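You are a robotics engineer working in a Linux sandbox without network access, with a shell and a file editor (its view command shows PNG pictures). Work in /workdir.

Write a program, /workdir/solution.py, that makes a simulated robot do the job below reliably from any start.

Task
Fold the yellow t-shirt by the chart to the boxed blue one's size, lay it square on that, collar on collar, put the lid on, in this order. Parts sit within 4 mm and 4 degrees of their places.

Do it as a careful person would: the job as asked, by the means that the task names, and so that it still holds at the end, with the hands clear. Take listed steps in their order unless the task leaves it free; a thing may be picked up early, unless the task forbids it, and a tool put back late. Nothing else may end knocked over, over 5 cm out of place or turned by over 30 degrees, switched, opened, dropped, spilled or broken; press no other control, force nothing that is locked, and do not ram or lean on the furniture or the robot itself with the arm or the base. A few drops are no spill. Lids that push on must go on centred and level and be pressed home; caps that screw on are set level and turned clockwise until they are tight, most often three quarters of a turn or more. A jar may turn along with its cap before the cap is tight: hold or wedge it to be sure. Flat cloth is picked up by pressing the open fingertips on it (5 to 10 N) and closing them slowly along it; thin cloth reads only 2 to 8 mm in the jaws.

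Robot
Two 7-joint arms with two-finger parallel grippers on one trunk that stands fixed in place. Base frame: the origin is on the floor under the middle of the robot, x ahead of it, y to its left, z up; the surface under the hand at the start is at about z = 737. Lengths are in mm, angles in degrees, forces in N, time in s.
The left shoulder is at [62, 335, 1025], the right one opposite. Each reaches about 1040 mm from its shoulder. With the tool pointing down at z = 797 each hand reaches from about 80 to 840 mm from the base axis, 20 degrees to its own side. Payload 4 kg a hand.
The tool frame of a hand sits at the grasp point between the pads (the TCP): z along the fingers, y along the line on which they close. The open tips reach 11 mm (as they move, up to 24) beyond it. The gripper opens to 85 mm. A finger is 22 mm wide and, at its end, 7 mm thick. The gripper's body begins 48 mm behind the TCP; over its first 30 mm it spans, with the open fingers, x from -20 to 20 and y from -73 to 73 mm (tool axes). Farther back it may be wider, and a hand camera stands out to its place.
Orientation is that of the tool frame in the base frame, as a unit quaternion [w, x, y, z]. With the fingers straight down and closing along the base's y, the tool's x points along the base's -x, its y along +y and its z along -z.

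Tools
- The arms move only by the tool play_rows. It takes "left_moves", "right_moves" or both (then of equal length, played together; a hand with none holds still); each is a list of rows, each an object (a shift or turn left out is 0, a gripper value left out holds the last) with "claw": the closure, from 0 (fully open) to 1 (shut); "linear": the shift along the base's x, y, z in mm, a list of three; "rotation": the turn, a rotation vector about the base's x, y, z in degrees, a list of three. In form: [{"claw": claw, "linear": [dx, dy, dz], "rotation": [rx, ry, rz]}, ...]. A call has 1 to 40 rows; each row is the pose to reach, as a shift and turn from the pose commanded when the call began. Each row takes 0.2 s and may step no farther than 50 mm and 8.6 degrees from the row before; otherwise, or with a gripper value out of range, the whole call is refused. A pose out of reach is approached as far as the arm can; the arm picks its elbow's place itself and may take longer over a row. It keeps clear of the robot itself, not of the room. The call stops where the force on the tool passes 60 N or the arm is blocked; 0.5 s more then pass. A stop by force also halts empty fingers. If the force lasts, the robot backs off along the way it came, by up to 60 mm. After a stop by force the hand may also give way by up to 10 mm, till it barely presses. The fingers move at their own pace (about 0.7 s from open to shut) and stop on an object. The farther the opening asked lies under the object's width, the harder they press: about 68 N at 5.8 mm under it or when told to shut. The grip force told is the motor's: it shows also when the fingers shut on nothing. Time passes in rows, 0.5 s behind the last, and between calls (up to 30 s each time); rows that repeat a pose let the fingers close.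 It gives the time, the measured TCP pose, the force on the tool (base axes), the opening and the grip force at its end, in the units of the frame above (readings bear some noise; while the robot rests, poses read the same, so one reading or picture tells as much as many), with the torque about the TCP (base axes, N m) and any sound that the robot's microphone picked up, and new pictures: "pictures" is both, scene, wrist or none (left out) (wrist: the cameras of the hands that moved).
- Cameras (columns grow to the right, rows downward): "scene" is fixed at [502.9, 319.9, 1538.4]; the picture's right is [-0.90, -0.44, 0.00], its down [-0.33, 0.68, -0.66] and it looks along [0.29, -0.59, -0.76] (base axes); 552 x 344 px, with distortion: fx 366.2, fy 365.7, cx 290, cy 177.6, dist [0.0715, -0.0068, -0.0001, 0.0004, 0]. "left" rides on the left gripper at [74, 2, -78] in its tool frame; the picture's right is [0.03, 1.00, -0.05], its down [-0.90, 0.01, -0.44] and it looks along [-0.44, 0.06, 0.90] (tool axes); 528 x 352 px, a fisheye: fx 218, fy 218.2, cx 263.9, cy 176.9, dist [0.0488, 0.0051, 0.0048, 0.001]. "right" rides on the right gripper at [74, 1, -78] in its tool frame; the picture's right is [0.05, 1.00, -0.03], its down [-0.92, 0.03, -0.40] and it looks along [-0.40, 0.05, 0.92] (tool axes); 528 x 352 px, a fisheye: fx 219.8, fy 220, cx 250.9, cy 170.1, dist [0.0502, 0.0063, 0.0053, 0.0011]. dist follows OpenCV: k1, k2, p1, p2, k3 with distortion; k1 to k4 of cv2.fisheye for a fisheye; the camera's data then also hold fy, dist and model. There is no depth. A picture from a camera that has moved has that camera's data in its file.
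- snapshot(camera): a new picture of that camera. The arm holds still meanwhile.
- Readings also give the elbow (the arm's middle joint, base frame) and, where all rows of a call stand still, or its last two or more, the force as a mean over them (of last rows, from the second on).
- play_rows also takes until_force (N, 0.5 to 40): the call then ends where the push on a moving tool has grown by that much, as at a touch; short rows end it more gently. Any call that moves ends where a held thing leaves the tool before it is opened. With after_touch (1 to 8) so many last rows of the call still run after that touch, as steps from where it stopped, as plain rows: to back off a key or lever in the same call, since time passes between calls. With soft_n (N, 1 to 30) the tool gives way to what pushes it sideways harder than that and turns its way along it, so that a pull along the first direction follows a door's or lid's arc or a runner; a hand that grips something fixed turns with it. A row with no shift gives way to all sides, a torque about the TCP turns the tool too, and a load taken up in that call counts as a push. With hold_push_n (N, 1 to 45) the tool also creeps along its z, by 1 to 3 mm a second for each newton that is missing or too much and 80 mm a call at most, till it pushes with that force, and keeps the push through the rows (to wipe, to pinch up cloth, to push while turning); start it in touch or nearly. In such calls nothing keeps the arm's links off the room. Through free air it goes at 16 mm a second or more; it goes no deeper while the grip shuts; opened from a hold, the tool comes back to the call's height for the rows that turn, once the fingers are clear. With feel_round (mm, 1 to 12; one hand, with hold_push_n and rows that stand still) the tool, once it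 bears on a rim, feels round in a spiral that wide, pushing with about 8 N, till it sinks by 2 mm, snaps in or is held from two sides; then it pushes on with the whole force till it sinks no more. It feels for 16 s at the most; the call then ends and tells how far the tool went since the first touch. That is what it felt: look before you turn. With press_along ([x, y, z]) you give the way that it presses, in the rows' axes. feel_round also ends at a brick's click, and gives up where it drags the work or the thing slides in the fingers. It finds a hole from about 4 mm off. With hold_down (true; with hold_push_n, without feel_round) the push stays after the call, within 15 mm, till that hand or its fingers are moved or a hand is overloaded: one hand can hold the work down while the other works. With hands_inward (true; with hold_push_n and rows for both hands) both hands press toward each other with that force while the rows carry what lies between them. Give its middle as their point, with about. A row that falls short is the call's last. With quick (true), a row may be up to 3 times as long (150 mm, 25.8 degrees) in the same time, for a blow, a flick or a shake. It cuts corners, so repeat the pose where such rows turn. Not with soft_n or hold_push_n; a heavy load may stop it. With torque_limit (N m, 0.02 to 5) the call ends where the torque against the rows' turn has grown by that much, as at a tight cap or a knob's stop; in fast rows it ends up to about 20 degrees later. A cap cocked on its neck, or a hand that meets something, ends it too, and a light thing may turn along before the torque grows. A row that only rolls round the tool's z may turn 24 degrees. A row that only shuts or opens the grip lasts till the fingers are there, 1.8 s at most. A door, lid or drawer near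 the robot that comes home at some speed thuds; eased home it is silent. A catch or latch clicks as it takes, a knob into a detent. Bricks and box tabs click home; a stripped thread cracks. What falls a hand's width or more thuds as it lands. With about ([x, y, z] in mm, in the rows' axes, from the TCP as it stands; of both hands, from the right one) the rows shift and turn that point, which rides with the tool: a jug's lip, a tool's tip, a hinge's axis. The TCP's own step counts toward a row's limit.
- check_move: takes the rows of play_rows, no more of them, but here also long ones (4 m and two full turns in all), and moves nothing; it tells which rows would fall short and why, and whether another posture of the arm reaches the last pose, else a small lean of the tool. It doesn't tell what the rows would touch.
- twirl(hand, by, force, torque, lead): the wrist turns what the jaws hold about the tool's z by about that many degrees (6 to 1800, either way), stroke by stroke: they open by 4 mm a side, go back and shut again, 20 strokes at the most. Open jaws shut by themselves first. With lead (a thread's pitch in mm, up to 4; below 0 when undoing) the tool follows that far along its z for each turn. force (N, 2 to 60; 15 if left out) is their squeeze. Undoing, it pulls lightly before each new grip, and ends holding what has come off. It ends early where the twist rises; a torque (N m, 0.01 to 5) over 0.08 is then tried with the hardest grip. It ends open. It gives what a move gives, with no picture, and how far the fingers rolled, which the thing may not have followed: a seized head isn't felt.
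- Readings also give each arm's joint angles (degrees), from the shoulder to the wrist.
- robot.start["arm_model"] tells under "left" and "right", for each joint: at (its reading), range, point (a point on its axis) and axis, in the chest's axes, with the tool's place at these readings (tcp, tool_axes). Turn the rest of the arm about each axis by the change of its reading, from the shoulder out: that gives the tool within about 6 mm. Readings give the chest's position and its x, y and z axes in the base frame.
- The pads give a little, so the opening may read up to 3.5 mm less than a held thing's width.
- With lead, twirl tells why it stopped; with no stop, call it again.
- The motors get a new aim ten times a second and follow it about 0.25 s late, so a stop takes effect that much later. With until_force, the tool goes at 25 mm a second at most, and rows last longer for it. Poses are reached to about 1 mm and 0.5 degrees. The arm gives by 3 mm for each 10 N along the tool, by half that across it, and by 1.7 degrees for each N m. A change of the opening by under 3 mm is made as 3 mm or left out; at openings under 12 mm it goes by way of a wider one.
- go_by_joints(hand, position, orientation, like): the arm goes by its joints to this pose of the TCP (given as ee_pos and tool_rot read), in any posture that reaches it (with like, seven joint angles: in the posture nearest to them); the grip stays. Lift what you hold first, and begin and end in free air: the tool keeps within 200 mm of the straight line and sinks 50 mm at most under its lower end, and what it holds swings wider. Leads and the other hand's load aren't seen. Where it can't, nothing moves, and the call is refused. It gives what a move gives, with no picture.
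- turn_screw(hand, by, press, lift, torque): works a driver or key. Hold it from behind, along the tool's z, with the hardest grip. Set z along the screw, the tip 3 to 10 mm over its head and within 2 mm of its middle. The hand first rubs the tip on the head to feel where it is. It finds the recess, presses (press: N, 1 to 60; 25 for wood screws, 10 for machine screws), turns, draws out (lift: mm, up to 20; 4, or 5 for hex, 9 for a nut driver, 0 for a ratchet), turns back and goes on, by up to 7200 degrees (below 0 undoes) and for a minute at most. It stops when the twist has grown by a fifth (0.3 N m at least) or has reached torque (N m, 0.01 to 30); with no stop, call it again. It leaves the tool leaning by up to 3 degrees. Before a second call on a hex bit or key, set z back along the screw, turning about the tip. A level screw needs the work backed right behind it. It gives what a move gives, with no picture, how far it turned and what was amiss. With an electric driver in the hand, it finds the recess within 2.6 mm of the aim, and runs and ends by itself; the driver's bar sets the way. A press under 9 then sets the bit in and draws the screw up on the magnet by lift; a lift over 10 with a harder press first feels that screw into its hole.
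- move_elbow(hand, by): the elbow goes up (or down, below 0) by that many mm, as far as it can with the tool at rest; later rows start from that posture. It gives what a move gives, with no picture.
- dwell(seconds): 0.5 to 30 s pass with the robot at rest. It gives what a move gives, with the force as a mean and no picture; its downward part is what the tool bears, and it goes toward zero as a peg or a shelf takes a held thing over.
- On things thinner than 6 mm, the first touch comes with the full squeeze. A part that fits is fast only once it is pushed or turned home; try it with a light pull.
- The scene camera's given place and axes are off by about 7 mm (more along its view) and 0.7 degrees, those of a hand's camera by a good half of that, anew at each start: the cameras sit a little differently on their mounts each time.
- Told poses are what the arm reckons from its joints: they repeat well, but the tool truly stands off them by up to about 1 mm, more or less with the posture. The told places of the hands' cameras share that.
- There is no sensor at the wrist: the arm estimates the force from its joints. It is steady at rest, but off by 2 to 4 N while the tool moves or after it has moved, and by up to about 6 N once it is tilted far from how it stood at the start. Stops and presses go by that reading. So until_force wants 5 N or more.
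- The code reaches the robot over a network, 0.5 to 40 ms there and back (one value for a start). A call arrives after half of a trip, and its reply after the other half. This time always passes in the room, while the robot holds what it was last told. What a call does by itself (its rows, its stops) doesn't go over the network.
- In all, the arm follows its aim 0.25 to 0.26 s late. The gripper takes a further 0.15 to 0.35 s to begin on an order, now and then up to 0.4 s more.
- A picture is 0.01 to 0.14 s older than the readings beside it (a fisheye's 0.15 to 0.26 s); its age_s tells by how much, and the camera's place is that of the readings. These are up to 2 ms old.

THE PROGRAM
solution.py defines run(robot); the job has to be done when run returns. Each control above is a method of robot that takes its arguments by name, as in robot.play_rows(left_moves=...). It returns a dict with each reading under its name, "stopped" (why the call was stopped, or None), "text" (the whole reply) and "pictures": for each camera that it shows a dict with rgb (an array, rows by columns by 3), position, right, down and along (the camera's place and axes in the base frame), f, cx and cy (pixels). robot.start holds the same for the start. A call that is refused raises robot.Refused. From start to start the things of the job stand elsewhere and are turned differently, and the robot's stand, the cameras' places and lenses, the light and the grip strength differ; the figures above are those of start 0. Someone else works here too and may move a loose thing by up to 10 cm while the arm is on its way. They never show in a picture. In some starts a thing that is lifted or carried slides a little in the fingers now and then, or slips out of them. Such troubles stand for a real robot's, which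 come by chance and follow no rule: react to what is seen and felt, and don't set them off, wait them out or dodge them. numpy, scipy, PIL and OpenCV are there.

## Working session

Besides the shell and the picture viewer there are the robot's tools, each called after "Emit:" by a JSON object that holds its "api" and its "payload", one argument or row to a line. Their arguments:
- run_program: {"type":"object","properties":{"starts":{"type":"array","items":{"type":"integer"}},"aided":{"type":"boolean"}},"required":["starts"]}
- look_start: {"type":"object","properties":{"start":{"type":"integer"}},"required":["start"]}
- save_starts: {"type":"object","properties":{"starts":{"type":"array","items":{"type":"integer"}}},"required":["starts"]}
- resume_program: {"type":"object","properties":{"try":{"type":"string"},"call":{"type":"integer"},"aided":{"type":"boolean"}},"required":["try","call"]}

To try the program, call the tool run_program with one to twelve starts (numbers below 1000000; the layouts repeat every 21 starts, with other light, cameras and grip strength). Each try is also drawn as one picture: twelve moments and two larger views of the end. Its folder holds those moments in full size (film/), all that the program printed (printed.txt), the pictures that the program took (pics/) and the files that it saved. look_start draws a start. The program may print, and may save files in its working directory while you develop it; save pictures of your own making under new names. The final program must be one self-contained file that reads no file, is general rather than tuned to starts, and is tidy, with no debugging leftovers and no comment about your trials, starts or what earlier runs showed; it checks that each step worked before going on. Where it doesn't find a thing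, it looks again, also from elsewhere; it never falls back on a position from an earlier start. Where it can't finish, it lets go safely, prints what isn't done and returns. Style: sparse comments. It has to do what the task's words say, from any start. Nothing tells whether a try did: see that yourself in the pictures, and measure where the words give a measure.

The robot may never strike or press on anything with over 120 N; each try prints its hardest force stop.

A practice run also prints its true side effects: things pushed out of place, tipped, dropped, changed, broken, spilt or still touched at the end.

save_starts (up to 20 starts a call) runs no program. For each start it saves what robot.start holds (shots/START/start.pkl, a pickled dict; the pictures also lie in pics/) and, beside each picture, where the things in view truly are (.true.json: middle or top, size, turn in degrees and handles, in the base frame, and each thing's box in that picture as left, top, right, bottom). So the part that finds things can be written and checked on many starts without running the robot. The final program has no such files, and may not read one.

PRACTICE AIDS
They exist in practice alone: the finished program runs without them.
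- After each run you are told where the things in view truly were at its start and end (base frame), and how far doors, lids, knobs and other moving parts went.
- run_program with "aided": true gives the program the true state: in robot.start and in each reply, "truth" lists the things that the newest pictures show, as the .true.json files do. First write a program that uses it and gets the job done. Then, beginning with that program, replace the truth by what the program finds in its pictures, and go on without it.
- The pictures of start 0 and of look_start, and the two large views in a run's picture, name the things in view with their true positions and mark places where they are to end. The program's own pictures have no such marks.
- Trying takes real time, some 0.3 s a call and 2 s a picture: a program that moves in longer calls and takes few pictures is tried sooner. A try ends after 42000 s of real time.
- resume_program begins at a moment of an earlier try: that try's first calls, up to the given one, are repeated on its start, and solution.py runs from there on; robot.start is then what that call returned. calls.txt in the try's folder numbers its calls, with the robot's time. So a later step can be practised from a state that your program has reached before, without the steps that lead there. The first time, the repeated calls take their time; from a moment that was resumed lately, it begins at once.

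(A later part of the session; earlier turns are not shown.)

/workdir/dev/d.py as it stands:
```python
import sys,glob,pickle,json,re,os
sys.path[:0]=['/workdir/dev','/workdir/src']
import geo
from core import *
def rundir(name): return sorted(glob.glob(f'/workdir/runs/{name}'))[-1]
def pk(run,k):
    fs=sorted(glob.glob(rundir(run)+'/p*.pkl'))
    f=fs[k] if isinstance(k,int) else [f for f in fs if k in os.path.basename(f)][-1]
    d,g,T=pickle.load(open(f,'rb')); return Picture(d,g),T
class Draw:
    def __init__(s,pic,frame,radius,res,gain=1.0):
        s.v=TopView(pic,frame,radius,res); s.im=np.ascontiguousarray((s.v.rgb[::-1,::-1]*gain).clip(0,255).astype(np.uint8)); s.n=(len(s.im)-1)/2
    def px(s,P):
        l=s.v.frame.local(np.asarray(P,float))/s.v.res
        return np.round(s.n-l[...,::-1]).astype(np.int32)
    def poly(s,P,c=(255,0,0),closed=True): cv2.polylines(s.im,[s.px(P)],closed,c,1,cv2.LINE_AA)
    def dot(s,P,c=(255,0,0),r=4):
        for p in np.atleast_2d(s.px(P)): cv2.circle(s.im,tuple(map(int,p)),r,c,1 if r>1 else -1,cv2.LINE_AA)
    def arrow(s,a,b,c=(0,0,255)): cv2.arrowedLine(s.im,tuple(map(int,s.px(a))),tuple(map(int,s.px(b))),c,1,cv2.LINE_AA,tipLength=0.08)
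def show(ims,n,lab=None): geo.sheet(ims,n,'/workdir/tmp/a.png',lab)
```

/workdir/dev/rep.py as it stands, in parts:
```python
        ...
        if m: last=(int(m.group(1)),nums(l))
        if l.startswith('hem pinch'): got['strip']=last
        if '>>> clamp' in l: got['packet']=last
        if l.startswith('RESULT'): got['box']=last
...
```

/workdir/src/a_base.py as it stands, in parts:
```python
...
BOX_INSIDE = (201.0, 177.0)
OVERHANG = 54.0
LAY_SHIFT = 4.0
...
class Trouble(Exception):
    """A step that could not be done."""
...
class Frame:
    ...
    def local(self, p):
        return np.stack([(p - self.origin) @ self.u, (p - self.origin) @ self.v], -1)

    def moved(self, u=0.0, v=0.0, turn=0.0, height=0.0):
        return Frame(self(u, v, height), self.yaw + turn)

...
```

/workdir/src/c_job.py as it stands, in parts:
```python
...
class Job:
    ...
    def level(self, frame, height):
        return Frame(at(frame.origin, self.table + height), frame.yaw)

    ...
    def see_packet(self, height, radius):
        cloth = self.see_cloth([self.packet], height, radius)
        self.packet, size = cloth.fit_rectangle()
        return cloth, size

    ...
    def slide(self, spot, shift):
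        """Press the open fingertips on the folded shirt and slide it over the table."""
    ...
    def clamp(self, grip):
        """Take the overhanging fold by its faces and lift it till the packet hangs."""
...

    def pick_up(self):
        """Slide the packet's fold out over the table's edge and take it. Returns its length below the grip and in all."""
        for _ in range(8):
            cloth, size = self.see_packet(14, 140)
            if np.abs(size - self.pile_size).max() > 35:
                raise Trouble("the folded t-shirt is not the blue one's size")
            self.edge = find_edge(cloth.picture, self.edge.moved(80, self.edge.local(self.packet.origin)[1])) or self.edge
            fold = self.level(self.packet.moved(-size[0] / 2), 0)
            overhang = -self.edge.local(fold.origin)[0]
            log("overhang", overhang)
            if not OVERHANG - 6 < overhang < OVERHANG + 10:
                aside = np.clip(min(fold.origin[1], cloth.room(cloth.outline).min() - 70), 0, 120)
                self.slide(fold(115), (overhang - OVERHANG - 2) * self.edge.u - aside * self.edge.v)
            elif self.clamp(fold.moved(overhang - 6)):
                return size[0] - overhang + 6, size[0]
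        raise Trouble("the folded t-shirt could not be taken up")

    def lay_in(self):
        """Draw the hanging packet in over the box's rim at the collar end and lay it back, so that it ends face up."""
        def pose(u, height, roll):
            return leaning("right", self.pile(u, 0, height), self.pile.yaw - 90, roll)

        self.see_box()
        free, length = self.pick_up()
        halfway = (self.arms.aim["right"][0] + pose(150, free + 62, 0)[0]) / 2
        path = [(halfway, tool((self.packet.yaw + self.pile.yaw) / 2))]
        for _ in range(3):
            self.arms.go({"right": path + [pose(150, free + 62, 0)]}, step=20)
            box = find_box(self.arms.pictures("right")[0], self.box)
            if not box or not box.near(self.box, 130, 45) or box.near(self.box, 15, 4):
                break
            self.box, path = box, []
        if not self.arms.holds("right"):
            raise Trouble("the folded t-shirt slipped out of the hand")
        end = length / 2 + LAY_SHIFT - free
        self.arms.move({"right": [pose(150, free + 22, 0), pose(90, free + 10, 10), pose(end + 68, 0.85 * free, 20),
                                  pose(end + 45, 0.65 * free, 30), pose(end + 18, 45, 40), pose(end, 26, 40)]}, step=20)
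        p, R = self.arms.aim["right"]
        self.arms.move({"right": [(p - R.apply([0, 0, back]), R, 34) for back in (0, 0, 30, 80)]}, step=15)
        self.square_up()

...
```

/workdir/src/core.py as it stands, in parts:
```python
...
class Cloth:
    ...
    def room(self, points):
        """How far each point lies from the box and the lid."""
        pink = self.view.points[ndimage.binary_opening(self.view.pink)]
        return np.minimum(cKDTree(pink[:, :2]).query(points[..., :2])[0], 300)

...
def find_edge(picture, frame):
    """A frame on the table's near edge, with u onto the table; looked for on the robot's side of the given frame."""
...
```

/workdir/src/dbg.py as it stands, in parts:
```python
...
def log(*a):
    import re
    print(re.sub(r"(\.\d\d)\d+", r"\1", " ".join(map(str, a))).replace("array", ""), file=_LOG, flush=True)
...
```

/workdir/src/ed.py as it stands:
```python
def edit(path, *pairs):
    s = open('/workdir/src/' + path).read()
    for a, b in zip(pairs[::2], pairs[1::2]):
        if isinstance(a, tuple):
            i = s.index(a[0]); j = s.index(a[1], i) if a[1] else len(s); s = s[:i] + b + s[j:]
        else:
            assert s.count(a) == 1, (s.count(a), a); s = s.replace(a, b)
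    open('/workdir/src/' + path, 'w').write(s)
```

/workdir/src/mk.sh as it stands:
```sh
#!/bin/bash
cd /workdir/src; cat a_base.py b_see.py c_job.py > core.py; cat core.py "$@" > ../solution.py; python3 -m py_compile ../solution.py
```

```bash
cd /workdir/src; cat > /tmp/e.py <<'E'
import sys; sys.path.insert(0,'/workdir/src')
from ed import edit
edit('a_base.py', 'OVERHANG = 54.0', 'OVERHANG = 48.0')
edit('c_job.py', ('    def pick_up(self):', '    def lay_in(self):'), '''    def pick_up(self):
        """Slide the packet's fold out over the table's edge and take it. Returns its hanging and its whole length."""
        length = 0
        for _ in range(8):
            cloth, size = self.see_packet(14, 140)
            # What overhangs droops and looks short, so the fold is reckoned from the far end.
            length = max(length, size[0])
            if np.abs((length, size[1]) - self.pile_size).max() > 35:
                raise Trouble("the folded t-shirt is not the blue one's size")
            fold = self.level(self.packet.moved(size[0] / 2 - length), 0)
            self.edge = find_edge(cloth.picture, self.edge.moved(80, self.edge.local(fold.origin)[1])) or self.edge
            overhang = -self.edge.local(fold.origin)[0]
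            log("overhang", overhang, length - size[0])
            if not OVERHANG - 7 < overhang < OVERHANG + 10:
                aside = np.clip(min(fold.origin[1], cloth.room(cloth.outline).min() - 70), 0, 120)
                self.slide(fold(115), (overhang - OVERHANG) * self.edge.u - aside * self.edge.v)
            elif self.clamp(fold.moved(overhang - 5)):
                return length - overhang + 5, length
        raise Trouble("the folded t-shirt could not be taken up")

''')
E
python3 /tmp/e.py; ./mk.sh dbg.py; cd ..; sed -i "s/if l.startswith('hem pinch'): got\['strip'\]=last/if l.startswith('reach'): got['strip']=last/; s/if '>>> clamp' in l: got\['packet'\]=last/if l.startswith('overhang') and 'packet' not in got: got['packet']=last/" dev/rep.py; python3 dev/rep.py '024_*'
```

```text
== 0 strokes 0 pinch 3 turn 3 slides 2 clamps 0 lidgrips 0 moved 0 | reach 82.99 77.01 | reach 78.32 77.01 | EXC Traceback (most recent call last): | EXC Traceback (most recent call last): []
       {'strip': [343.3, 156.6], 'packet': [165.2, 151.6]}
== 1 strokes 1 pinch 3 turn 3 slides 2 clamps 0 lidgrips 0 moved 0 | reach 71.69 75.12 | reach 71.92 75.12 | EXC Traceback (most recent call last): | EXC Traceback (most recent call last): []
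       {'strip': [338.0, 143.9], 'packet': [169.4, 143.0]}
== 2 strokes 2 pinch 3 turn 3 slides 2 clamps 0 lidgrips 0 moved 0 | reach 85.07 76.39 | reach 77.16 76.39 | EXC Traceback (most recent call last): | EXC Traceback (most recent call last): []
       {'strip': [337.5, 154.3], 'packet': [163.7, 150.4]}
== 4 strokes 2 pinch 3 turn 3 slides 2 clamps 0 lidgrips 0 moved 0 | reach 64.38 75.79 | reach 67.66 75.79 | EXC Traceback (most recent call last): | EXC Traceback (most recent call last): []
       {'strip': [334.2, 135.3], 'packet': [162.5, 139.0]}
== 8 strokes 0 pinch 3 turn 3 slides 2 clamps 0 lidgrips 0 moved 0 | reach 80.46 76.19 | reach 74.75 76.19 | EXC Traceback (most recent call last): | EXC Traceback (most recent call last): []
       {'strip': [339.7, 149.5], 'packet': [163.4, 156.5]}
== 10 strokes 1 pinch 3 turn 3 slides 3 clamps 0 lidgrips 0 moved 0 | reach 81.89 75.47 | reach 75.79 75.47 | EXC Traceback (most recent call last): | EXC Traceback (most recent call last): []
       {'strip': [340.9, 151.6], 'packet': [166.8, 154.5]}
== 12 strokes 0 pinch 3 turn 3 slides 2 clamps 0 lidgrips 0 moved 0 | reach 73.15 75.61 | reach 73.07 75.61 | EXC Traceback (most recent call last): | EXC Traceback (most recent call last): []
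       {'strip': [340.9, 146.2], 'packet': [169.8, 145.7]}
== 13 strokes 1 pinch 3 turn 3 slides 3 clamps 0 lidgrips 0 moved 0 | reach 72.57 75.75 | reach 71.45 75.75 | EXC Traceback (most recent call last): | EXC Traceback (most recent call last): []
       {'strip': [340.9, 142.9], 'packet': [165.2, 148.6]}
== 15 strokes 2 pinch 3 turn 3 slides 2 clamps 0 lidgrips 0 moved 0 | reach 79.79 76.45 | reach 75.10 76.45 | EXC Traceback (most recent call last): | EXC Traceback (most recent call last): []
       {'strip': [338.5, 150.2], 'packet': [163.3, 151.2]}
== 17 strokes 1 pinch 3 turn 3 slides 2 clamps 0 lidgrips 0 moved 0 | reach 74.93 76.86 | reach 73.54 76.86 | EXC Traceback (most recent call last): | EXC Traceback (most recent call last): []
       {'strip': [344.7, 147.1], 'packet': [171.9, 150.5]}
== 18 strokes 1 pinch 3 turn 3 slides 2 clamps 0 lidgrips 0 moved 0 | reach 84.03 75.61 | reach 78.32 75.61 | EXC Traceback (most recent call last): | EXC Traceback (most recent call last): []
       {'strip': [340.9, 156.6], 'packet': [167.4, 161.8]}
== 20 strokes 2 pinch 3 turn 3 slides 2 clamps 0 lidgrips 0 moved 0 | reach 72.65 74.97 | reach 72.43 74.97 | EXC Traceback (most recent call last): | EXC Traceback (most recent call last): []
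       {'strip': [334.5, 144.9], 'packet': [165.1, 147.9]}
```

View /workdir/tmp/a.png

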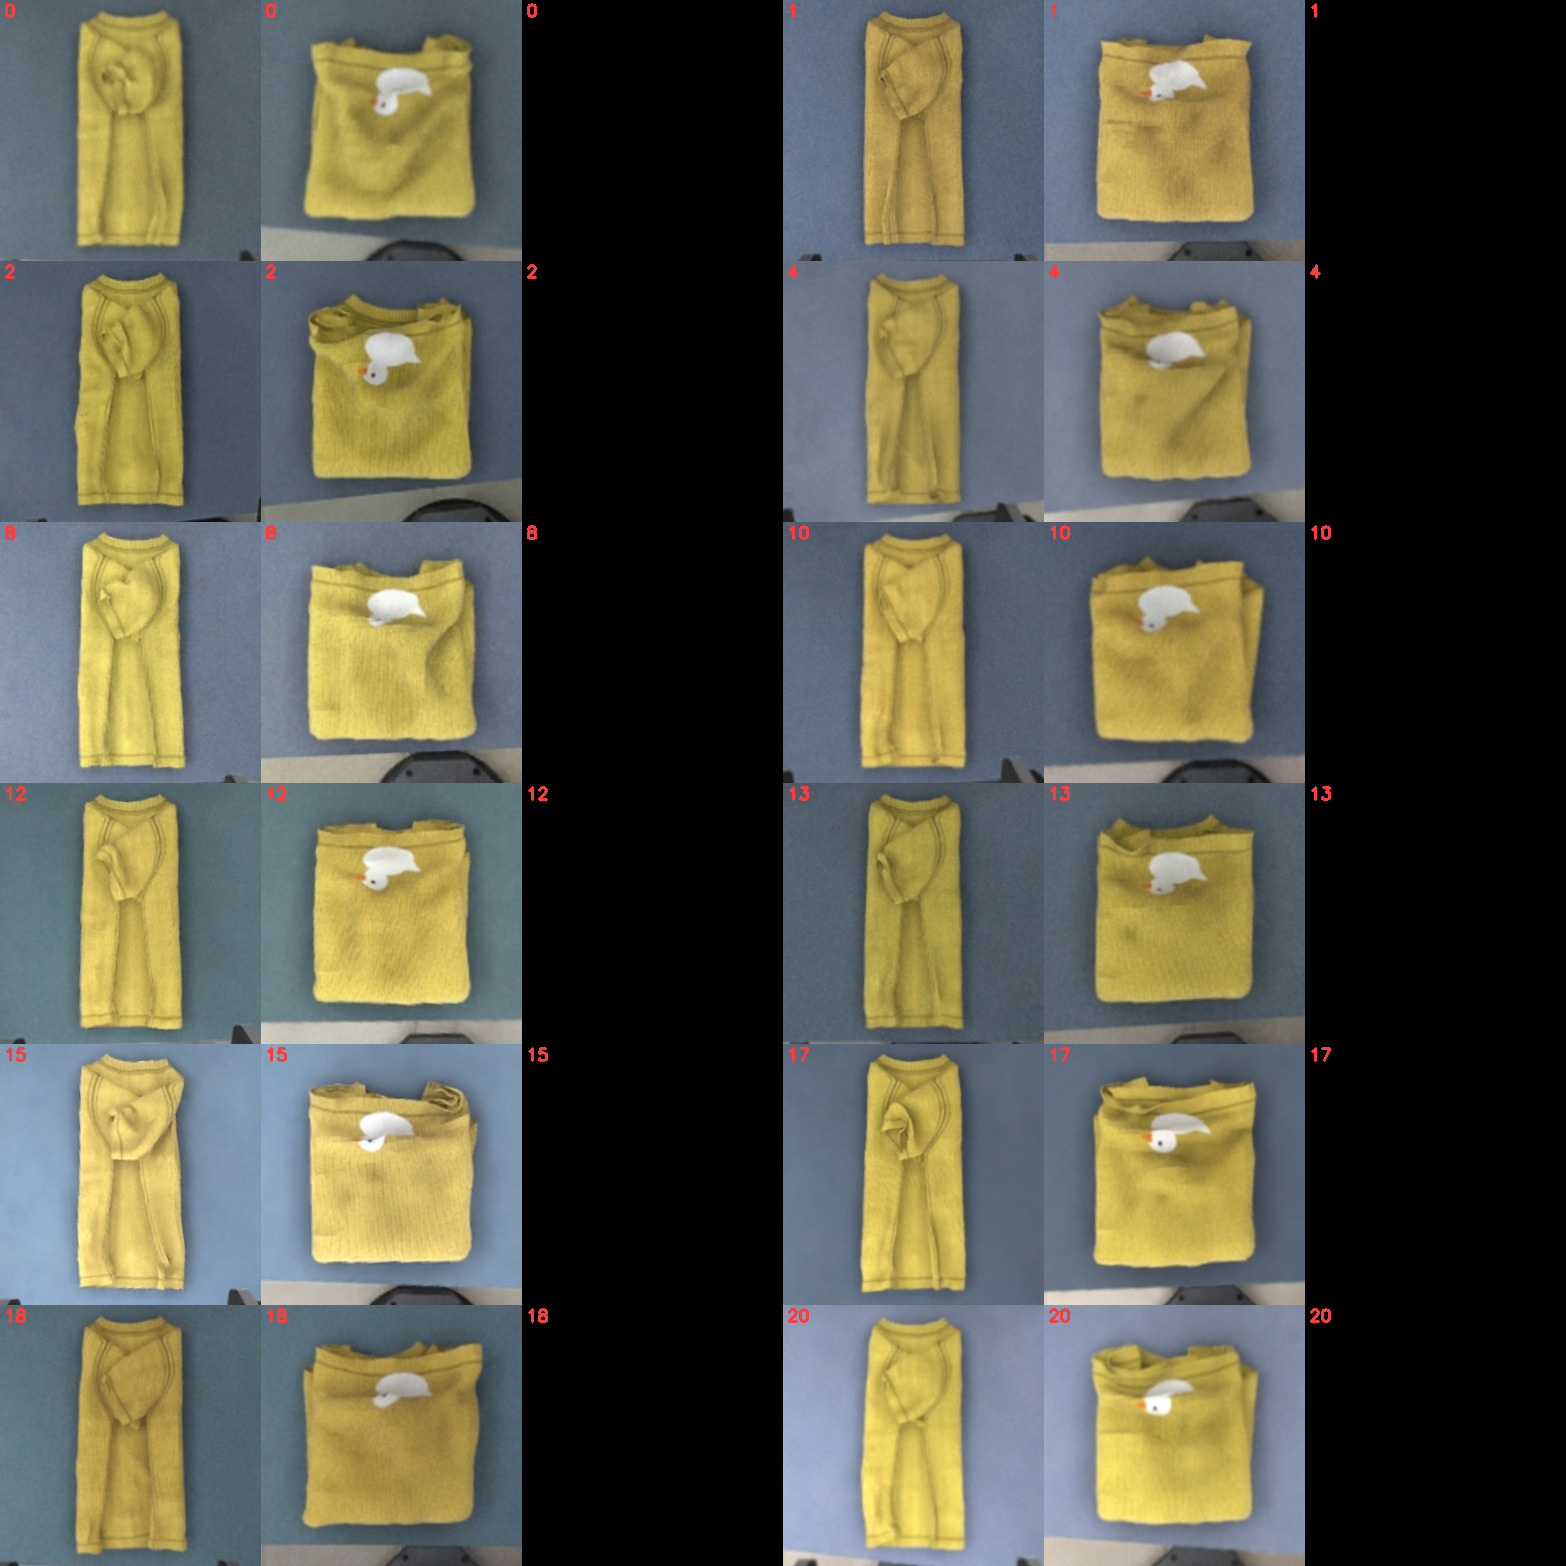

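Emit:
{"api": "run_program", "payload": {
  "starts": [0,1,2,4,8,10,12,13,15,17,18,20],
  "aided": true
}}

```text
start 0: the program ran to its end; ended at 213 s after 124 calls; force stops 0; side effects: none; picture: runs/025_start0/film.png
truly, at the start (base frame, mm): yellow baby t-shirt middle [732.0, 55.0, 740.0], its own corners (two of the hem, then the upper outer ends) [[552.0, -65.0, 748.0], [552.0, 187.0, 741.0], [824.0, 262.0, 740.0], [809.0, -155.0, 738.0]], the middle of its top edge [891.0, 51.0, 739.0], 100% lying open; white bow lid middle [622.0, -568.0, 789.0], turned -85.0 degrees; folded blue baby t-shirt middle [659.0, -270.0, 754.0]; baby gift box middle [661.0, -269.0, 757.0], turned -94.0 degrees
truly, at the end (base frame, mm): yellow baby t-shirt middle [653.0, -267.0, 776.0], its own corners (two of the hem, then the upper outer ends) [[752.0, -255.0, 772.0], [739.0, -352.0, 765.0], [658.0, -232.0, 777.0], [655.0, -299.0, 768.0]], the middle of its top edge [738.0, -268.0, 786.0], 28% lying open; white bow lid middle [662.0, -270.0, 793.0], turned -94.0 degrees; folded blue baby t-shirt middle [660.0, -270.0, 753.0]; baby gift box middle [663.0, -269.0, 757.0], turned -94.0 degrees

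start 1: the program ran to its end; ended at 259 s after 157 calls; force stops 0; side effects: none; picture: runs/025_start1/film.png
truly, at the start (base frame, mm): yellow baby t-shirt middle [722.0, -58.0, 745.0], its own corners (two of the hem, then the upper outer ends) [[508.0, -138.0, 744.0], [691.0, -34.0, 767.0], [851.0, 131.0, 745.0], [752.0, -275.0, 744.0]], the middle of its top edge [873.0, -89.0, 743.0], 94% lying open; white bow lid middle [684.0, -649.0, 792.0], turned -117.0 degrees; folded blue baby t-shirt middle [593.0, -373.0, 758.0]; baby gift box middle [595.0, -372.0, 761.0], turned -101.0 degrees
truly, at the end (base frame, mm): yellow baby t-shirt middle [581.0, -369.0, 779.0], its own corners (two of the hem, then the upper outer ends) [[685.0, -350.0, 777.0], [662.0, -429.0, 776.0], [597.0, -329.0, 781.0], [583.0, -412.0, 777.0]], the middle of its top edge [666.0, -382.0, 775.0], 26% lying open; white bow lid middle [596.0, -372.0, 796.0], turned -101.0 degrees; folded blue baby t-shirt middle [593.0, -373.0, 758.0]; baby gift box middle [595.0, -372.0, 761.0], turned -101.0 degrees

start 2: the program ran to its end; ended at 275 s after 167 calls; force stops 0; side effects: none; picture: runs/025_start2/film.png
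truly, at the start (base frame, mm): yellow baby t-shirt middle [742.0, 72.0, 738.0], its own corners (two of the hem, then the upper outer ends) [[558.0, -49.0, 736.0], [572.0, 220.0, 738.0], [856.0, 256.0, 737.0], [829.0, -127.0, 736.0]], the middle of its top edge [877.0, 37.0, 736.0], 96% lying open; white bow lid middle [703.0, -567.0, 787.0], turned -81.0 degrees
truly, at the end (base frame, mm): yellow baby t-shirt middle [748.0, -285.0, 775.0], its own corners (two of the hem, then the upper outer ends) [[834.0, -226.0, 771.0], [847.0, -304.0, 761.0], [762.0, -270.0, 775.0], [763.0, -322.0, 771.0]], the middle of its top edge [823.0, -250.0, 776.0], 27% lying open; white bow lid middle [748.0, -286.0, 791.0], turned -72.0 degrees; folded blue baby t-shirt middle [750.0, -285.0, 751.0]; baby gift box middle [750.0, -285.0, 755.0], turned -72.0 degrees

start 4: the program ran to its end; ended at 311 s after 193 calls; force stops 0; side effects: none; picture: runs/025_start4/film.png
truly, at the start (base frame, mm): yellow baby t-shirt middle [687.0, 188.0, 749.0], its own corners (two of the hem, then the upper outer ends) [[554.0, 56.0, 748.0], [493.0, 303.0, 750.0], [754.0, 404.0, 749.0], [790.0, -12.0, 749.0]], the middle of its top edge [846.0, 202.0, 748.0], 100% lying open; white bow lid middle [708.0, -449.0, 798.0], turned -107.0 degrees
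truly, at the end (base frame, mm): yellow baby t-shirt middle [740.0, -179.0, 786.0], its own corners (two of the hem, then the upper outer ends) [[843.0, -146.0, 789.0], [820.0, -237.0, 779.0], [753.0, -131.0, 789.0], [735.0, -226.0, 783.0]], the middle of its top edge [828.0, -195.0, 779.0], 25% lying open; white bow lid middle [750.0, -182.0, 802.0], turned -95.0 degrees; baby gift box middle [750.0, -182.0, 767.0], turned -95.0 degrees

start 8: the program ran to its end; ended at 232 s after 142 calls; force stops 0; side effects: none; picture: runs/025_start8/film.png
truly, at the start (base frame, mm): yellow baby t-shirt middle [706.0, 47.0, 733.0], its own corners (two of the hem, then the upper outer ends) [[510.0, -66.0, 733.0], [540.0, 201.0, 735.0], [817.0, 245.0, 734.0], [769.0, -171.0, 734.0]], the middle of its top edge [865.0, 29.0, 732.0], 100% lying open; white bow lid middle [624.0, -597.0, 783.0], turned -52.0 degrees; folded blue baby t-shirt middle [663.0, -306.0, 747.0]; baby gift box middle [665.0, -305.0, 751.0], turned -98.0 degrees
truly, at the end (base frame, mm): yellow baby t-shirt middle [658.0, -304.0, 771.0], its own corners (two of the hem, then the upper outer ends) [[752.0, -276.0, 768.0], [734.0, -366.0, 767.0], [672.0, -276.0, 774.0], [660.0, -345.0, 772.0]], the middle of its top edge [743.0, -319.0, 759.0], 25% lying open; white bow lid middle [665.0, -305.0, 787.0], turned -98.0 degrees; folded blue baby t-shirt middle [663.0, -306.0, 747.0]; baby gift box middle [665.0, -305.0, 751.0], turned -98.0 degrees

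start 10: the program ran to its end; ended at 255 s after 156 calls; force stops 0; side effects: none; picture: runs/025_start10/film.png
truly, at the start (base frame, mm): yellow baby t-shirt middle [702.0, 106.0, 737.0], its own corners (two of the hem, then the upper outer ends) [[520.0, -21.0, 735.0], [525.0, 248.0, 739.0], [760.0, 186.0, 766.0], [790.0, -96.0, 736.0]], the middle of its top edge [863.0, 110.0, 735.0], 97% lying open; white bow lid middle [758.0, -484.0, 786.0], turned -102.0 degrees; folded blue baby t-shirt middle [646.0, -237.0, 750.0]; baby gift box middle [648.0, -236.0, 754.0], turned -89.0 degrees
truly, at the end (base frame, mm): yellow baby t-shirt middle [635.0, -234.0, 772.0], its own corners (two of the hem, then the upper outer ends) [[728.0, -189.0, 770.0], [723.0, -278.0, 773.0], [640.0, -201.0, 773.0], [641.0, -284.0, 771.0]], the middle of its top edge [723.0, -236.0, 769.0], 28% lying open; white bow lid middle [650.0, -236.0, 790.0], turned -88.0 degrees; folded blue baby t-shirt middle [647.0, -238.0, 750.0]; baby gift box middle [651.0, -237.0, 754.0], turned -89.0 degrees

start 12: the program ran to its end; ended at 212 s after 124 calls; force stops 0; side effects: none; picture: runs/025_start12/film.png
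truly, at the start (base frame, mm): yellow baby t-shirt middle [737.0, 105.0, 752.0], its own corners (two of the hem, then the upper outer ends) [[552.0, -26.0, 752.0], [559.0, 243.0, 754.0], [830.0, 312.0, 753.0], [820.0, -107.0, 753.0]], the middle of its top edge [898.0, 101.0, 751.0], 100% lying open; white bow lid middle [736.0, -530.0, 803.0], turned -76.0 degrees
truly, at the end (base frame, mm): yellow baby t-shirt middle [745.0, -243.0, 790.0], its own corners (two of the hem, then the upper outer ends) [[835.0, -201.0, 784.0], [836.0, -284.0, 792.0], [753.0, -197.0, 795.0], [760.0, -277.0, 791.0]], the middle of its top edge [834.0, -236.0, 787.0], 27% lying open; white bow lid middle [752.0, -243.0, 807.0], turned -87.0 degrees; baby gift box middle [753.0, -243.0, 770.0], turned -86.0 degrees

start 13: the program ran to its end; ended at 257 s after 154 calls; force stops 0; side effects: none; picture: runs/025_start13/film.png
truly, at the start (base frame, mm): yellow baby t-shirt middle [733.0, -98.0, 749.0], its own corners (two of the hem, then the upper outer ends) [[606.0, -91.0, 754.0], [584.0, 70.0, 750.0], [864.0, 83.0, 748.0], [768.0, -323.0, 748.0]], the middle of its top edge [888.0, -137.0, 747.0], 100% lying open; white bow lid middle [529.0, -688.0, 795.0], turned -103.0 degrees; folded blue baby t-shirt middle [657.0, -458.0, 762.0]; baby gift box middle [659.0, -457.0, 765.0], turned -99.0 degrees
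truly, at the end (base frame, mm): yellow baby t-shirt middle [644.0, -453.0, 784.0], its own corners (two of the hem, then the upper outer ends) [[744.0, -422.0, 785.0], [726.0, -517.0, 786.0], [661.0, -407.0, 785.0], [646.0, -491.0, 780.0]], the middle of its top edge [730.0, -472.0, 785.0], 27% lying open; white bow lid middle [660.0, -457.0, 799.0], turned -99.0 degrees; baby gift box middle [659.0, -457.0, 765.0], turned -99.0 degrees

start 15: the program ran to its end; ended at 265 s after 162 calls; force stops 0; side effects: none; picture: runs/025_start15/film.png
truly, at the start (base frame, mm): yellow baby t-shirt middle [705.0, 144.0, 735.0], its own corners (two of the hem, then the upper outer ends) [[534.0, -3.0, 733.0], [518.0, 266.0, 736.0], [787.0, 347.0, 734.0], [822.0, -30.0, 734.0]], the middle of its top edge [854.0, 142.0, 736.0], 98% lying open; white bow lid middle [735.0, -464.0, 784.0], turned -76.0 degrees
truly, at the end (base frame, mm): yellow baby t-shirt middle [683.0, -222.0, 772.0], its own corners (two of the hem, then the upper outer ends) [[765.0, -166.0, 770.0], [761.0, -253.0, 776.0], [688.0, -185.0, 772.0], [692.0, -260.0, 768.0]], the middle of its top edge [768.0, -190.0, 765.0], 26% lying open; white bow lid middle [694.0, -223.0, 788.0], turned -77.0 degrees; folded blue baby t-shirt middle [693.0, -224.0, 748.0]; baby gift box middle [695.0, -223.0, 752.0], turned -76.0 degrees

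start 17: the program ran to its end; ended at 250 s after 156 calls; force stops 0; side effects: none; picture: runs/025_start17/film.png
truly, at the start (base frame, mm): yellow baby t-shirt middle [732.0, -78.0, 751.0], its own corners (two of the hem, then the upper outer ends) [[522.0, -161.0, 750.0], [592.0, 99.0, 752.0], [873.0, 99.0, 751.0], [771.0, -264.0, 759.0]], the middle of its top edge [885.0, -122.0, 750.0], 100% lying open; white bow lid middle [630.0, -701.0, 800.0], turned -98.0 degrees; folded blue baby t-shirt middle [589.0, -412.0, 764.0]; baby gift box middle [591.0, -412.0, 768.0], turned -114.0 degrees
truly, at the end (base frame, mm): yellow baby t-shirt middle [576.0, -406.0, 788.0], its own corners (two of the hem, then the upper outer ends) [[677.0, -416.0, 784.0], [642.0, -478.0, 788.0], [611.0, -362.0, 790.0], [545.0, -448.0, 783.0]], the middle of its top edge [647.0, -459.0, 790.0], 26% lying open; white bow lid middle [590.0, -410.0, 804.0], turned -114.0 degrees; folded blue baby t-shirt middle [589.0, -412.0, 764.0]; baby gift box middle [591.0, -412.0, 768.0], turned -114.0 degrees

start 18: the program ran to its end; ended at 252 s after 156 calls; force stops 0; side effects: none; picture: runs/025_start18/film.png
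truly, at the start (base frame, mm): yellow baby t-shirt middle [727.0, -62.0, 749.0], its own corners (two of the hem, then the upper outer ends) [[676.0, -111.0, 770.0], [571.0, 93.0, 761.0], [851.0, 122.0, 748.0], [755.0, -284.0, 746.0]], the middle of its top edge [874.0, -98.0, 747.0], 92% lying open; white bow lid middle [570.0, -663.0, 796.0], turned -95.0 degrees; folded blue baby t-shirt middle [567.0, -366.0, 762.0]; baby gift box middle [569.0, -365.0, 765.0], turned -106.0 degrees
truly, at the end (base frame, mm): yellow baby t-shirt middle [556.0, -361.0, 784.0], its own corners (two of the hem, then the upper outer ends) [[646.0, -349.0, 781.0], [624.0, -443.0, 780.0], [580.0, -328.0, 787.0], [556.0, -398.0, 778.0]], the middle of its top edge [643.0, -378.0, 777.0], 28% lying open; white bow lid middle [566.0, -365.0, 800.0], turned -106.0 degrees; folded blue baby t-shirt middle [567.0, -366.0, 761.0]; baby gift box middle [568.0, -365.0, 765.0], turned -106.0 degrees

start 20: the program ran to its end; ended at 273 s after 167 calls; force stops 0; side effects: none; picture: runs/025_start20/film.png
truly, at the start (base frame, mm): yellow baby t-shirt middle [643.0, -275.0, 751.0], its own corners (two of the hem, then the upper outer ends) [[425.0, -286.0, 749.0], [572.0, -61.0, 752.0], [671.0, -210.0, 761.0], [612.0, -495.0, 750.0]], the middle of its top edge [784.0, -356.0, 749.0], 92% lying open; white bow lid middle [276.0, -769.0, 799.0], turned -159.0 degrees; folded blue baby t-shirt middle [456.0, -555.0, 764.0]; baby gift box middle [458.0, -555.0, 768.0], turned -121.0 degrees
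truly, at the end (base frame, mm): yellow baby t-shirt middle [447.0, -549.0, 788.0], its own corners (two of the hem, then the upper outer ends) [[548.0, -570.0, 788.0], [506.0, -643.0, 783.0], [453.0, -515.0, 789.0], [427.0, -592.0, 784.0]], the middle of its top edge [520.0, -599.0, 788.0], 25% lying open; white bow lid middle [459.0, -555.0, 803.0], turned -121.0 degrees; folded blue baby t-shirt middle [456.0, -555.0, 764.0]; baby gift box middle [458.0, -555.0, 768.0], turned -121.0 degrees
```

```bash
cd /workdir; cp src/a_base.py src/old/a025.py; cp src/c_job.py src/old/c025.py; python3 dev/rep.py '025_*'
```

```text
== 0 strokes 0 pinch 3 turn 3 slides 1 clamps 1 lidgrips 1 moved 0 | reach 83.88 77.13 | reach 77.85 77.13 | RESULT [4.3 3.6] -1.35 [165.5 158.3] [162.3 154.3] | inhand [ 0.2 -1.1] 0.07 | SEAT 10.0 81.37 ['LID [ 1.  -0.3] -0.10']
       {'strip': [341.9, 155.7], 'packet': [166.1, 158.6], 'box': [165.5, 158.3]}
       truth in box: mid [-9.  1.] corners [-70.  76. -76. -72.  78. -84.  88.  54.] neck [77.  5.] hem [ 90.  20.  84. -77.] top 63.0 blue [-2. -1.]
== 1 strokes 1 pinch 3 turn 3 slides 1 clamps 1 lidgrips 1 moved 0 | reach 72.85 75.10 | reach 71.59 75.10 | RESULT [-6.3  2.2] 1.24 [161.9 146.1] [158.  150.2] | RESULT [-4.8  1.8] 0.79 [160.7 145.8] [158.  150.2] | RESULT [-4.6  1.9] 0.57 [160.8 145.7] [158.  150.2] | RESULT [-4.   1.8] 0.47 [160.4 145.4] [158.  150.2] | inhand [-0.6  0. ] -0.22 | SEAT 7.20 78.57 ['LID [-0. -0.] -0.37']
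       {'strip': [335.8, 143.2], 'packet': [164.0, 147.4], 'box': [160.4, 145.4]}
       truth in box: mid [-14.   0.] corners [ 73.  73. -84.  69. -91. -71.  67. -78.] neck [72.  4.] hem [ 84.  39.  77. -43.] top 62.0 blue [-2. -1.]
== 2 strokes 2 pinch 3 turn 3 slides 1 clamps 1 lidgrips 1 moved 0 | reach 92.12 76.31 | reach 80.70 76.31 | RESULT [ 6.9 -2.9] -5.16 [161.8 159.7] [160.5 152.6] | RESULT [ 6.2 -1.7] -3.87 [161.5 160.4] [160.5 152.6] | RESULT [ 5.8 -1.8] -3.79 [161.5 160.9] [160.5 152.6] | RESULT [ 5.7 -1.5] -3.65 [161.4 161.1] [160.5 152.6] | inhand [-4.1 -1.2] -0.06 | SEAT 20.0 81.77 ['LID [-5.  -1.2] 0.19']
       {'strip': [334.1, 161.4], 'packet': [163.4, 160.2], 'box': [161.4, 161.1]}
       truth in box: mid [-4. -1.] corners [ 93.  51. -65.  76. -69. -66.  69. -80.] neck [78.  9.] hem [ 97.  30.  85. -49.] top 64.0 blue [-2. -2.]
== 4 strokes 5 pinch 3 turn 3 slides 2 clamps 1 lidgrips 1 moved 0 | reach 69.28 75.67 | reach 71.33 75.67 | RESULT [2.8 0. ] -3.32 [164.5 134.8] [160.  151.4] | RESULT [ 2.8 -0.5] -2.53 [163.9 136. ] [160.  151.4] | inhand [1.5 0. ] 3.34 | SEAT 10.10 80.47 ['LID [ 0.2 -0.5] -0.27']
       {'strip': [329.8, 142.7], 'packet': [160.8, 145.1], 'box': [163.9, 136.0]}
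       truth in box: mid [-10.   2.] corners [-71.  71. -77. -71.  79. -65.  85.  62.] neck [79. -6.] hem [ 90.  44.  75. -49.] top 64.0 blue [-2. -1.]
== 8 strokes 0 pinch 3 turn 3 slides 1 clamps 1 lidgrips 2 moved 0 | reach 80.75 76.05 | reach 76.14 76.05 | RESULT [4.7 1.1] 0.51 [162.1 144.1] [159.8 152.1] | inhand [0.1 1.8] -0.25 | SEAT 9.5 80.77 ['LID [-0.7  1. ] -0.18']
       {'strip': [339.8, 152.3], 'packet': [164.7, 151.8], 'box': [162.1, 144.1]}
       truth in box: mid [-7.  0.] corners [-71.  71. -72. -77.  79. -65.  81.  67.] neck [79. -3.] hem [ 82.  41.  77. -51.] top 68.0 blue [-2. -1.]
== 10 strokes 1 pinch 3 turn 3 slides 1 clamps 1 lidgrips 1 moved 0 | reach 83.91 75.44 | reach 76.32 75.44 | RESULT [-6.2  3.1] -0.55 [166. 154.] [159.2 150.9] | RESULT [-3.8  2.3] -0.11 [165.1 154. ] [159.2 150.9] | RESULT [-4.1  2.5] 0.22 [165.6 154.1] [159.2 150.9] | RESULT [-3.6  2.4] 0.11 [165.1 154. ] [159.2 150.9] | inhand [-0.3 -1.1] 0.25 | SEAT 11.0 81.67 ['LID [0.5 0.5] 0.29']
       {'strip': [340.4, 152.6], 'packet': [168.8, 153.5], 'box': [165.1, 154.0]}
       truth in box: mid [-15.   3.] corners [ 70.  87. -78.  80. -91. -70.  68. -75.] neck [73. -0.] hem [ 79.  47.  72. -42.] top 68.0 blue [-3. -1.]
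== 12 strokes 0 pinch 3 turn 3 slides 1 clamps 1 lidgrips 1 moved 0 | reach 77.18 75.60 | reach 75.62 75.60 | RESULT [2.4 3. ] 2.85 [170.6 152.1] [159.5 151.2] | inhand [-0.7  0.3] -0.37 | SEAT 13.10 83.07 ['LID [-0.1  0.3] -0.29']
       {'strip': [341.6, 151.2], 'packet': [163.2, 153.3], 'box': [170.6, 152.1]}
       truth in box: mid [-8.  1.] corners [ 71.  78. -81.  69. -82. -72.  79. -68.] neck [81.  1.] hem [ 85.  36.  80. -47.] top 63.0 blue [-2. -1.]
== 13 strokes 1 pinch 3 turn 3 slides 1 clamps 1 lidgrips 1 moved 0 | reach 75.96 75.66 | reach 75.99 75.66 | RESULT [-6.7  0.6] -1.27 [167.2 153.4] [159.2 151.3] | RESULT [-5.6  0.4] -0.88 [167.4 153.5] [159.2 151.3] | RESULT [-5.1  0.4] -0.75 [167.2 153.7] [159.2 151.3] | RESULT [-5.1  0.3] -0.55 [167.2 153.6] [159.2 151.3] | inhand [0.1 0.3] 0.19 | SEAT 6.19 77.07 ['LID [ 0.2 -0.1] 0.29']
       {'strip': [340.4, 152.0], 'packet': [164.6, 155.5], 'box': [167.2, 153.6]}
       truth in box: mid [-15.   2.] corners [ 77.  74. -85.  72. -87. -69.  66. -85.] neck [72. -4.] hem [ 78.  48.  76. -49.] top 64.0 blue [-1. -1.]
== 15 strokes 2 pinch 3 turn 3 slides 1 clamps 1 lidgrips 2 moved 0 | reach 77.55 76.36 | reach 73.31 76.36 | RESULT [2.8 4.3] 0.59 [167.3 143.5] [161.1 152.7] | inhand [0.5 0.2] -0.00 | SEAT 10.30 81.08 ['LID [0.  0.1] -0.02']
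       {'strip': [328.4, 146.6], 'packet': [162.8, 151.5], 'box': [167.3, 143.5]}
       truth in box: mid [-10.   4.] corners [ 90.  57. -72.  72. -80. -70.  81. -54.] neck [80. 14.] hem [ 83.  38.  57. -45.] top 70.0 blue [-1. -2.]
== 17 strokes 1 pinch 3 turn 3 slides 1 clamps 1 lidgrips 1 moved 0 | reach 73.05 76.80 | reach 73.80 76.80 | RESULT [-8.3 -5.4] -2.77 [169.5 146.8] [162.  153.6] | RESULT [-6.6 -3.6] -3.01 [170.3 145.8] [162.  153.6] | RESULT [-5.  -3.6] -3.12 [169.5 145.6] [162.  153.6] | RESULT [-4.6 -3.2] -2.91 [169.2 145.4] [162.  153.6] | inhand [0.6 0.4] -3.92 | SEAT 10.60 80.37 ['LID [-0.6  0.4] 0.22']
       {'strip': [344.8, 147.6], 'packet': [171.8, 149.7], 'box': [169.2, 145.4]}
       truth in box: mid [-16.  -1.] corners [-77.  74. -87. -66.  77. -67.  75.  66.] neck [ 70. -20.] hem [ 80.  31.  73. -40.] top 65.0 blue [-2. -1.]
== 18 strokes 1 pinch 3 turn 3 slides 1 clamps 1 lidgrips 1 moved 0 | reach 80.12 75.65 | reach 76.94 75.65 | RESULT [-5.3  2.4] 1.90 [163.7 158.8] [159.3 151.3] | RESULT [-4.4  2.2] 2.12 [165.5 158.8] [159.3 151.3] | RESULT [-3.2  1.9] 2.34 [166.2 159. ] [159.3 151.3] | RESULT [-2.9  1.8] 2.28 [166.3 159.3] [159.3 151.3] | inhand [-2.7 -0.4] 0.02 | SEAT 14.60 79.77 ['LID [-1.9  0.1] -0.48']
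       {'strip': [340.8, 153.9], 'packet': [166.6, 153.0], 'box': [166.3, 159.3]}
       truth in box: mid [-13.   1.] corners [ 63.  84. -84.  72. -82. -77.  68. -87.] neck [75.  8.] hem [ 70.  37.  74. -60.] top 64.0 blue [-2. -2.]
== 20 strokes 2 pinch 3 turn 3 slides 1 clamps 1 lidgrips 1 moved 0 | reach 77.46 75.17 | reach 74.49 75.17 | RESULT [-2.2 -0.3] -4.12 [167.  140.5] [157.5 150.3] | RESULT [-1.8 -2. ] -2.64 [166.3 141.3] [157.5 150.3] | RESULT [-1.4 -1.5] -1.70 [166.5 140.9] [157.5 150.3] | RESULT [-1.2 -1.7] -1.25 [166.4 140.8] [157.5 150.3] | inhand [-0.6  1.5] -0.07 | SEAT 9.10 80.07 ['LID [0. 0.] 0.08']
       {'strip': [335.8, 149.0], 'packet': [168.8, 151.1], 'box': [166.4, 140.8]}
       truth in box: mid [-13.  -1.] corners [ 74.  60. -80.  70. -79. -71.  88. -51.] neck [76. -6.] hem [ 85.  33.  86. -50.] top 59.0 blue [-2. -1.]
```

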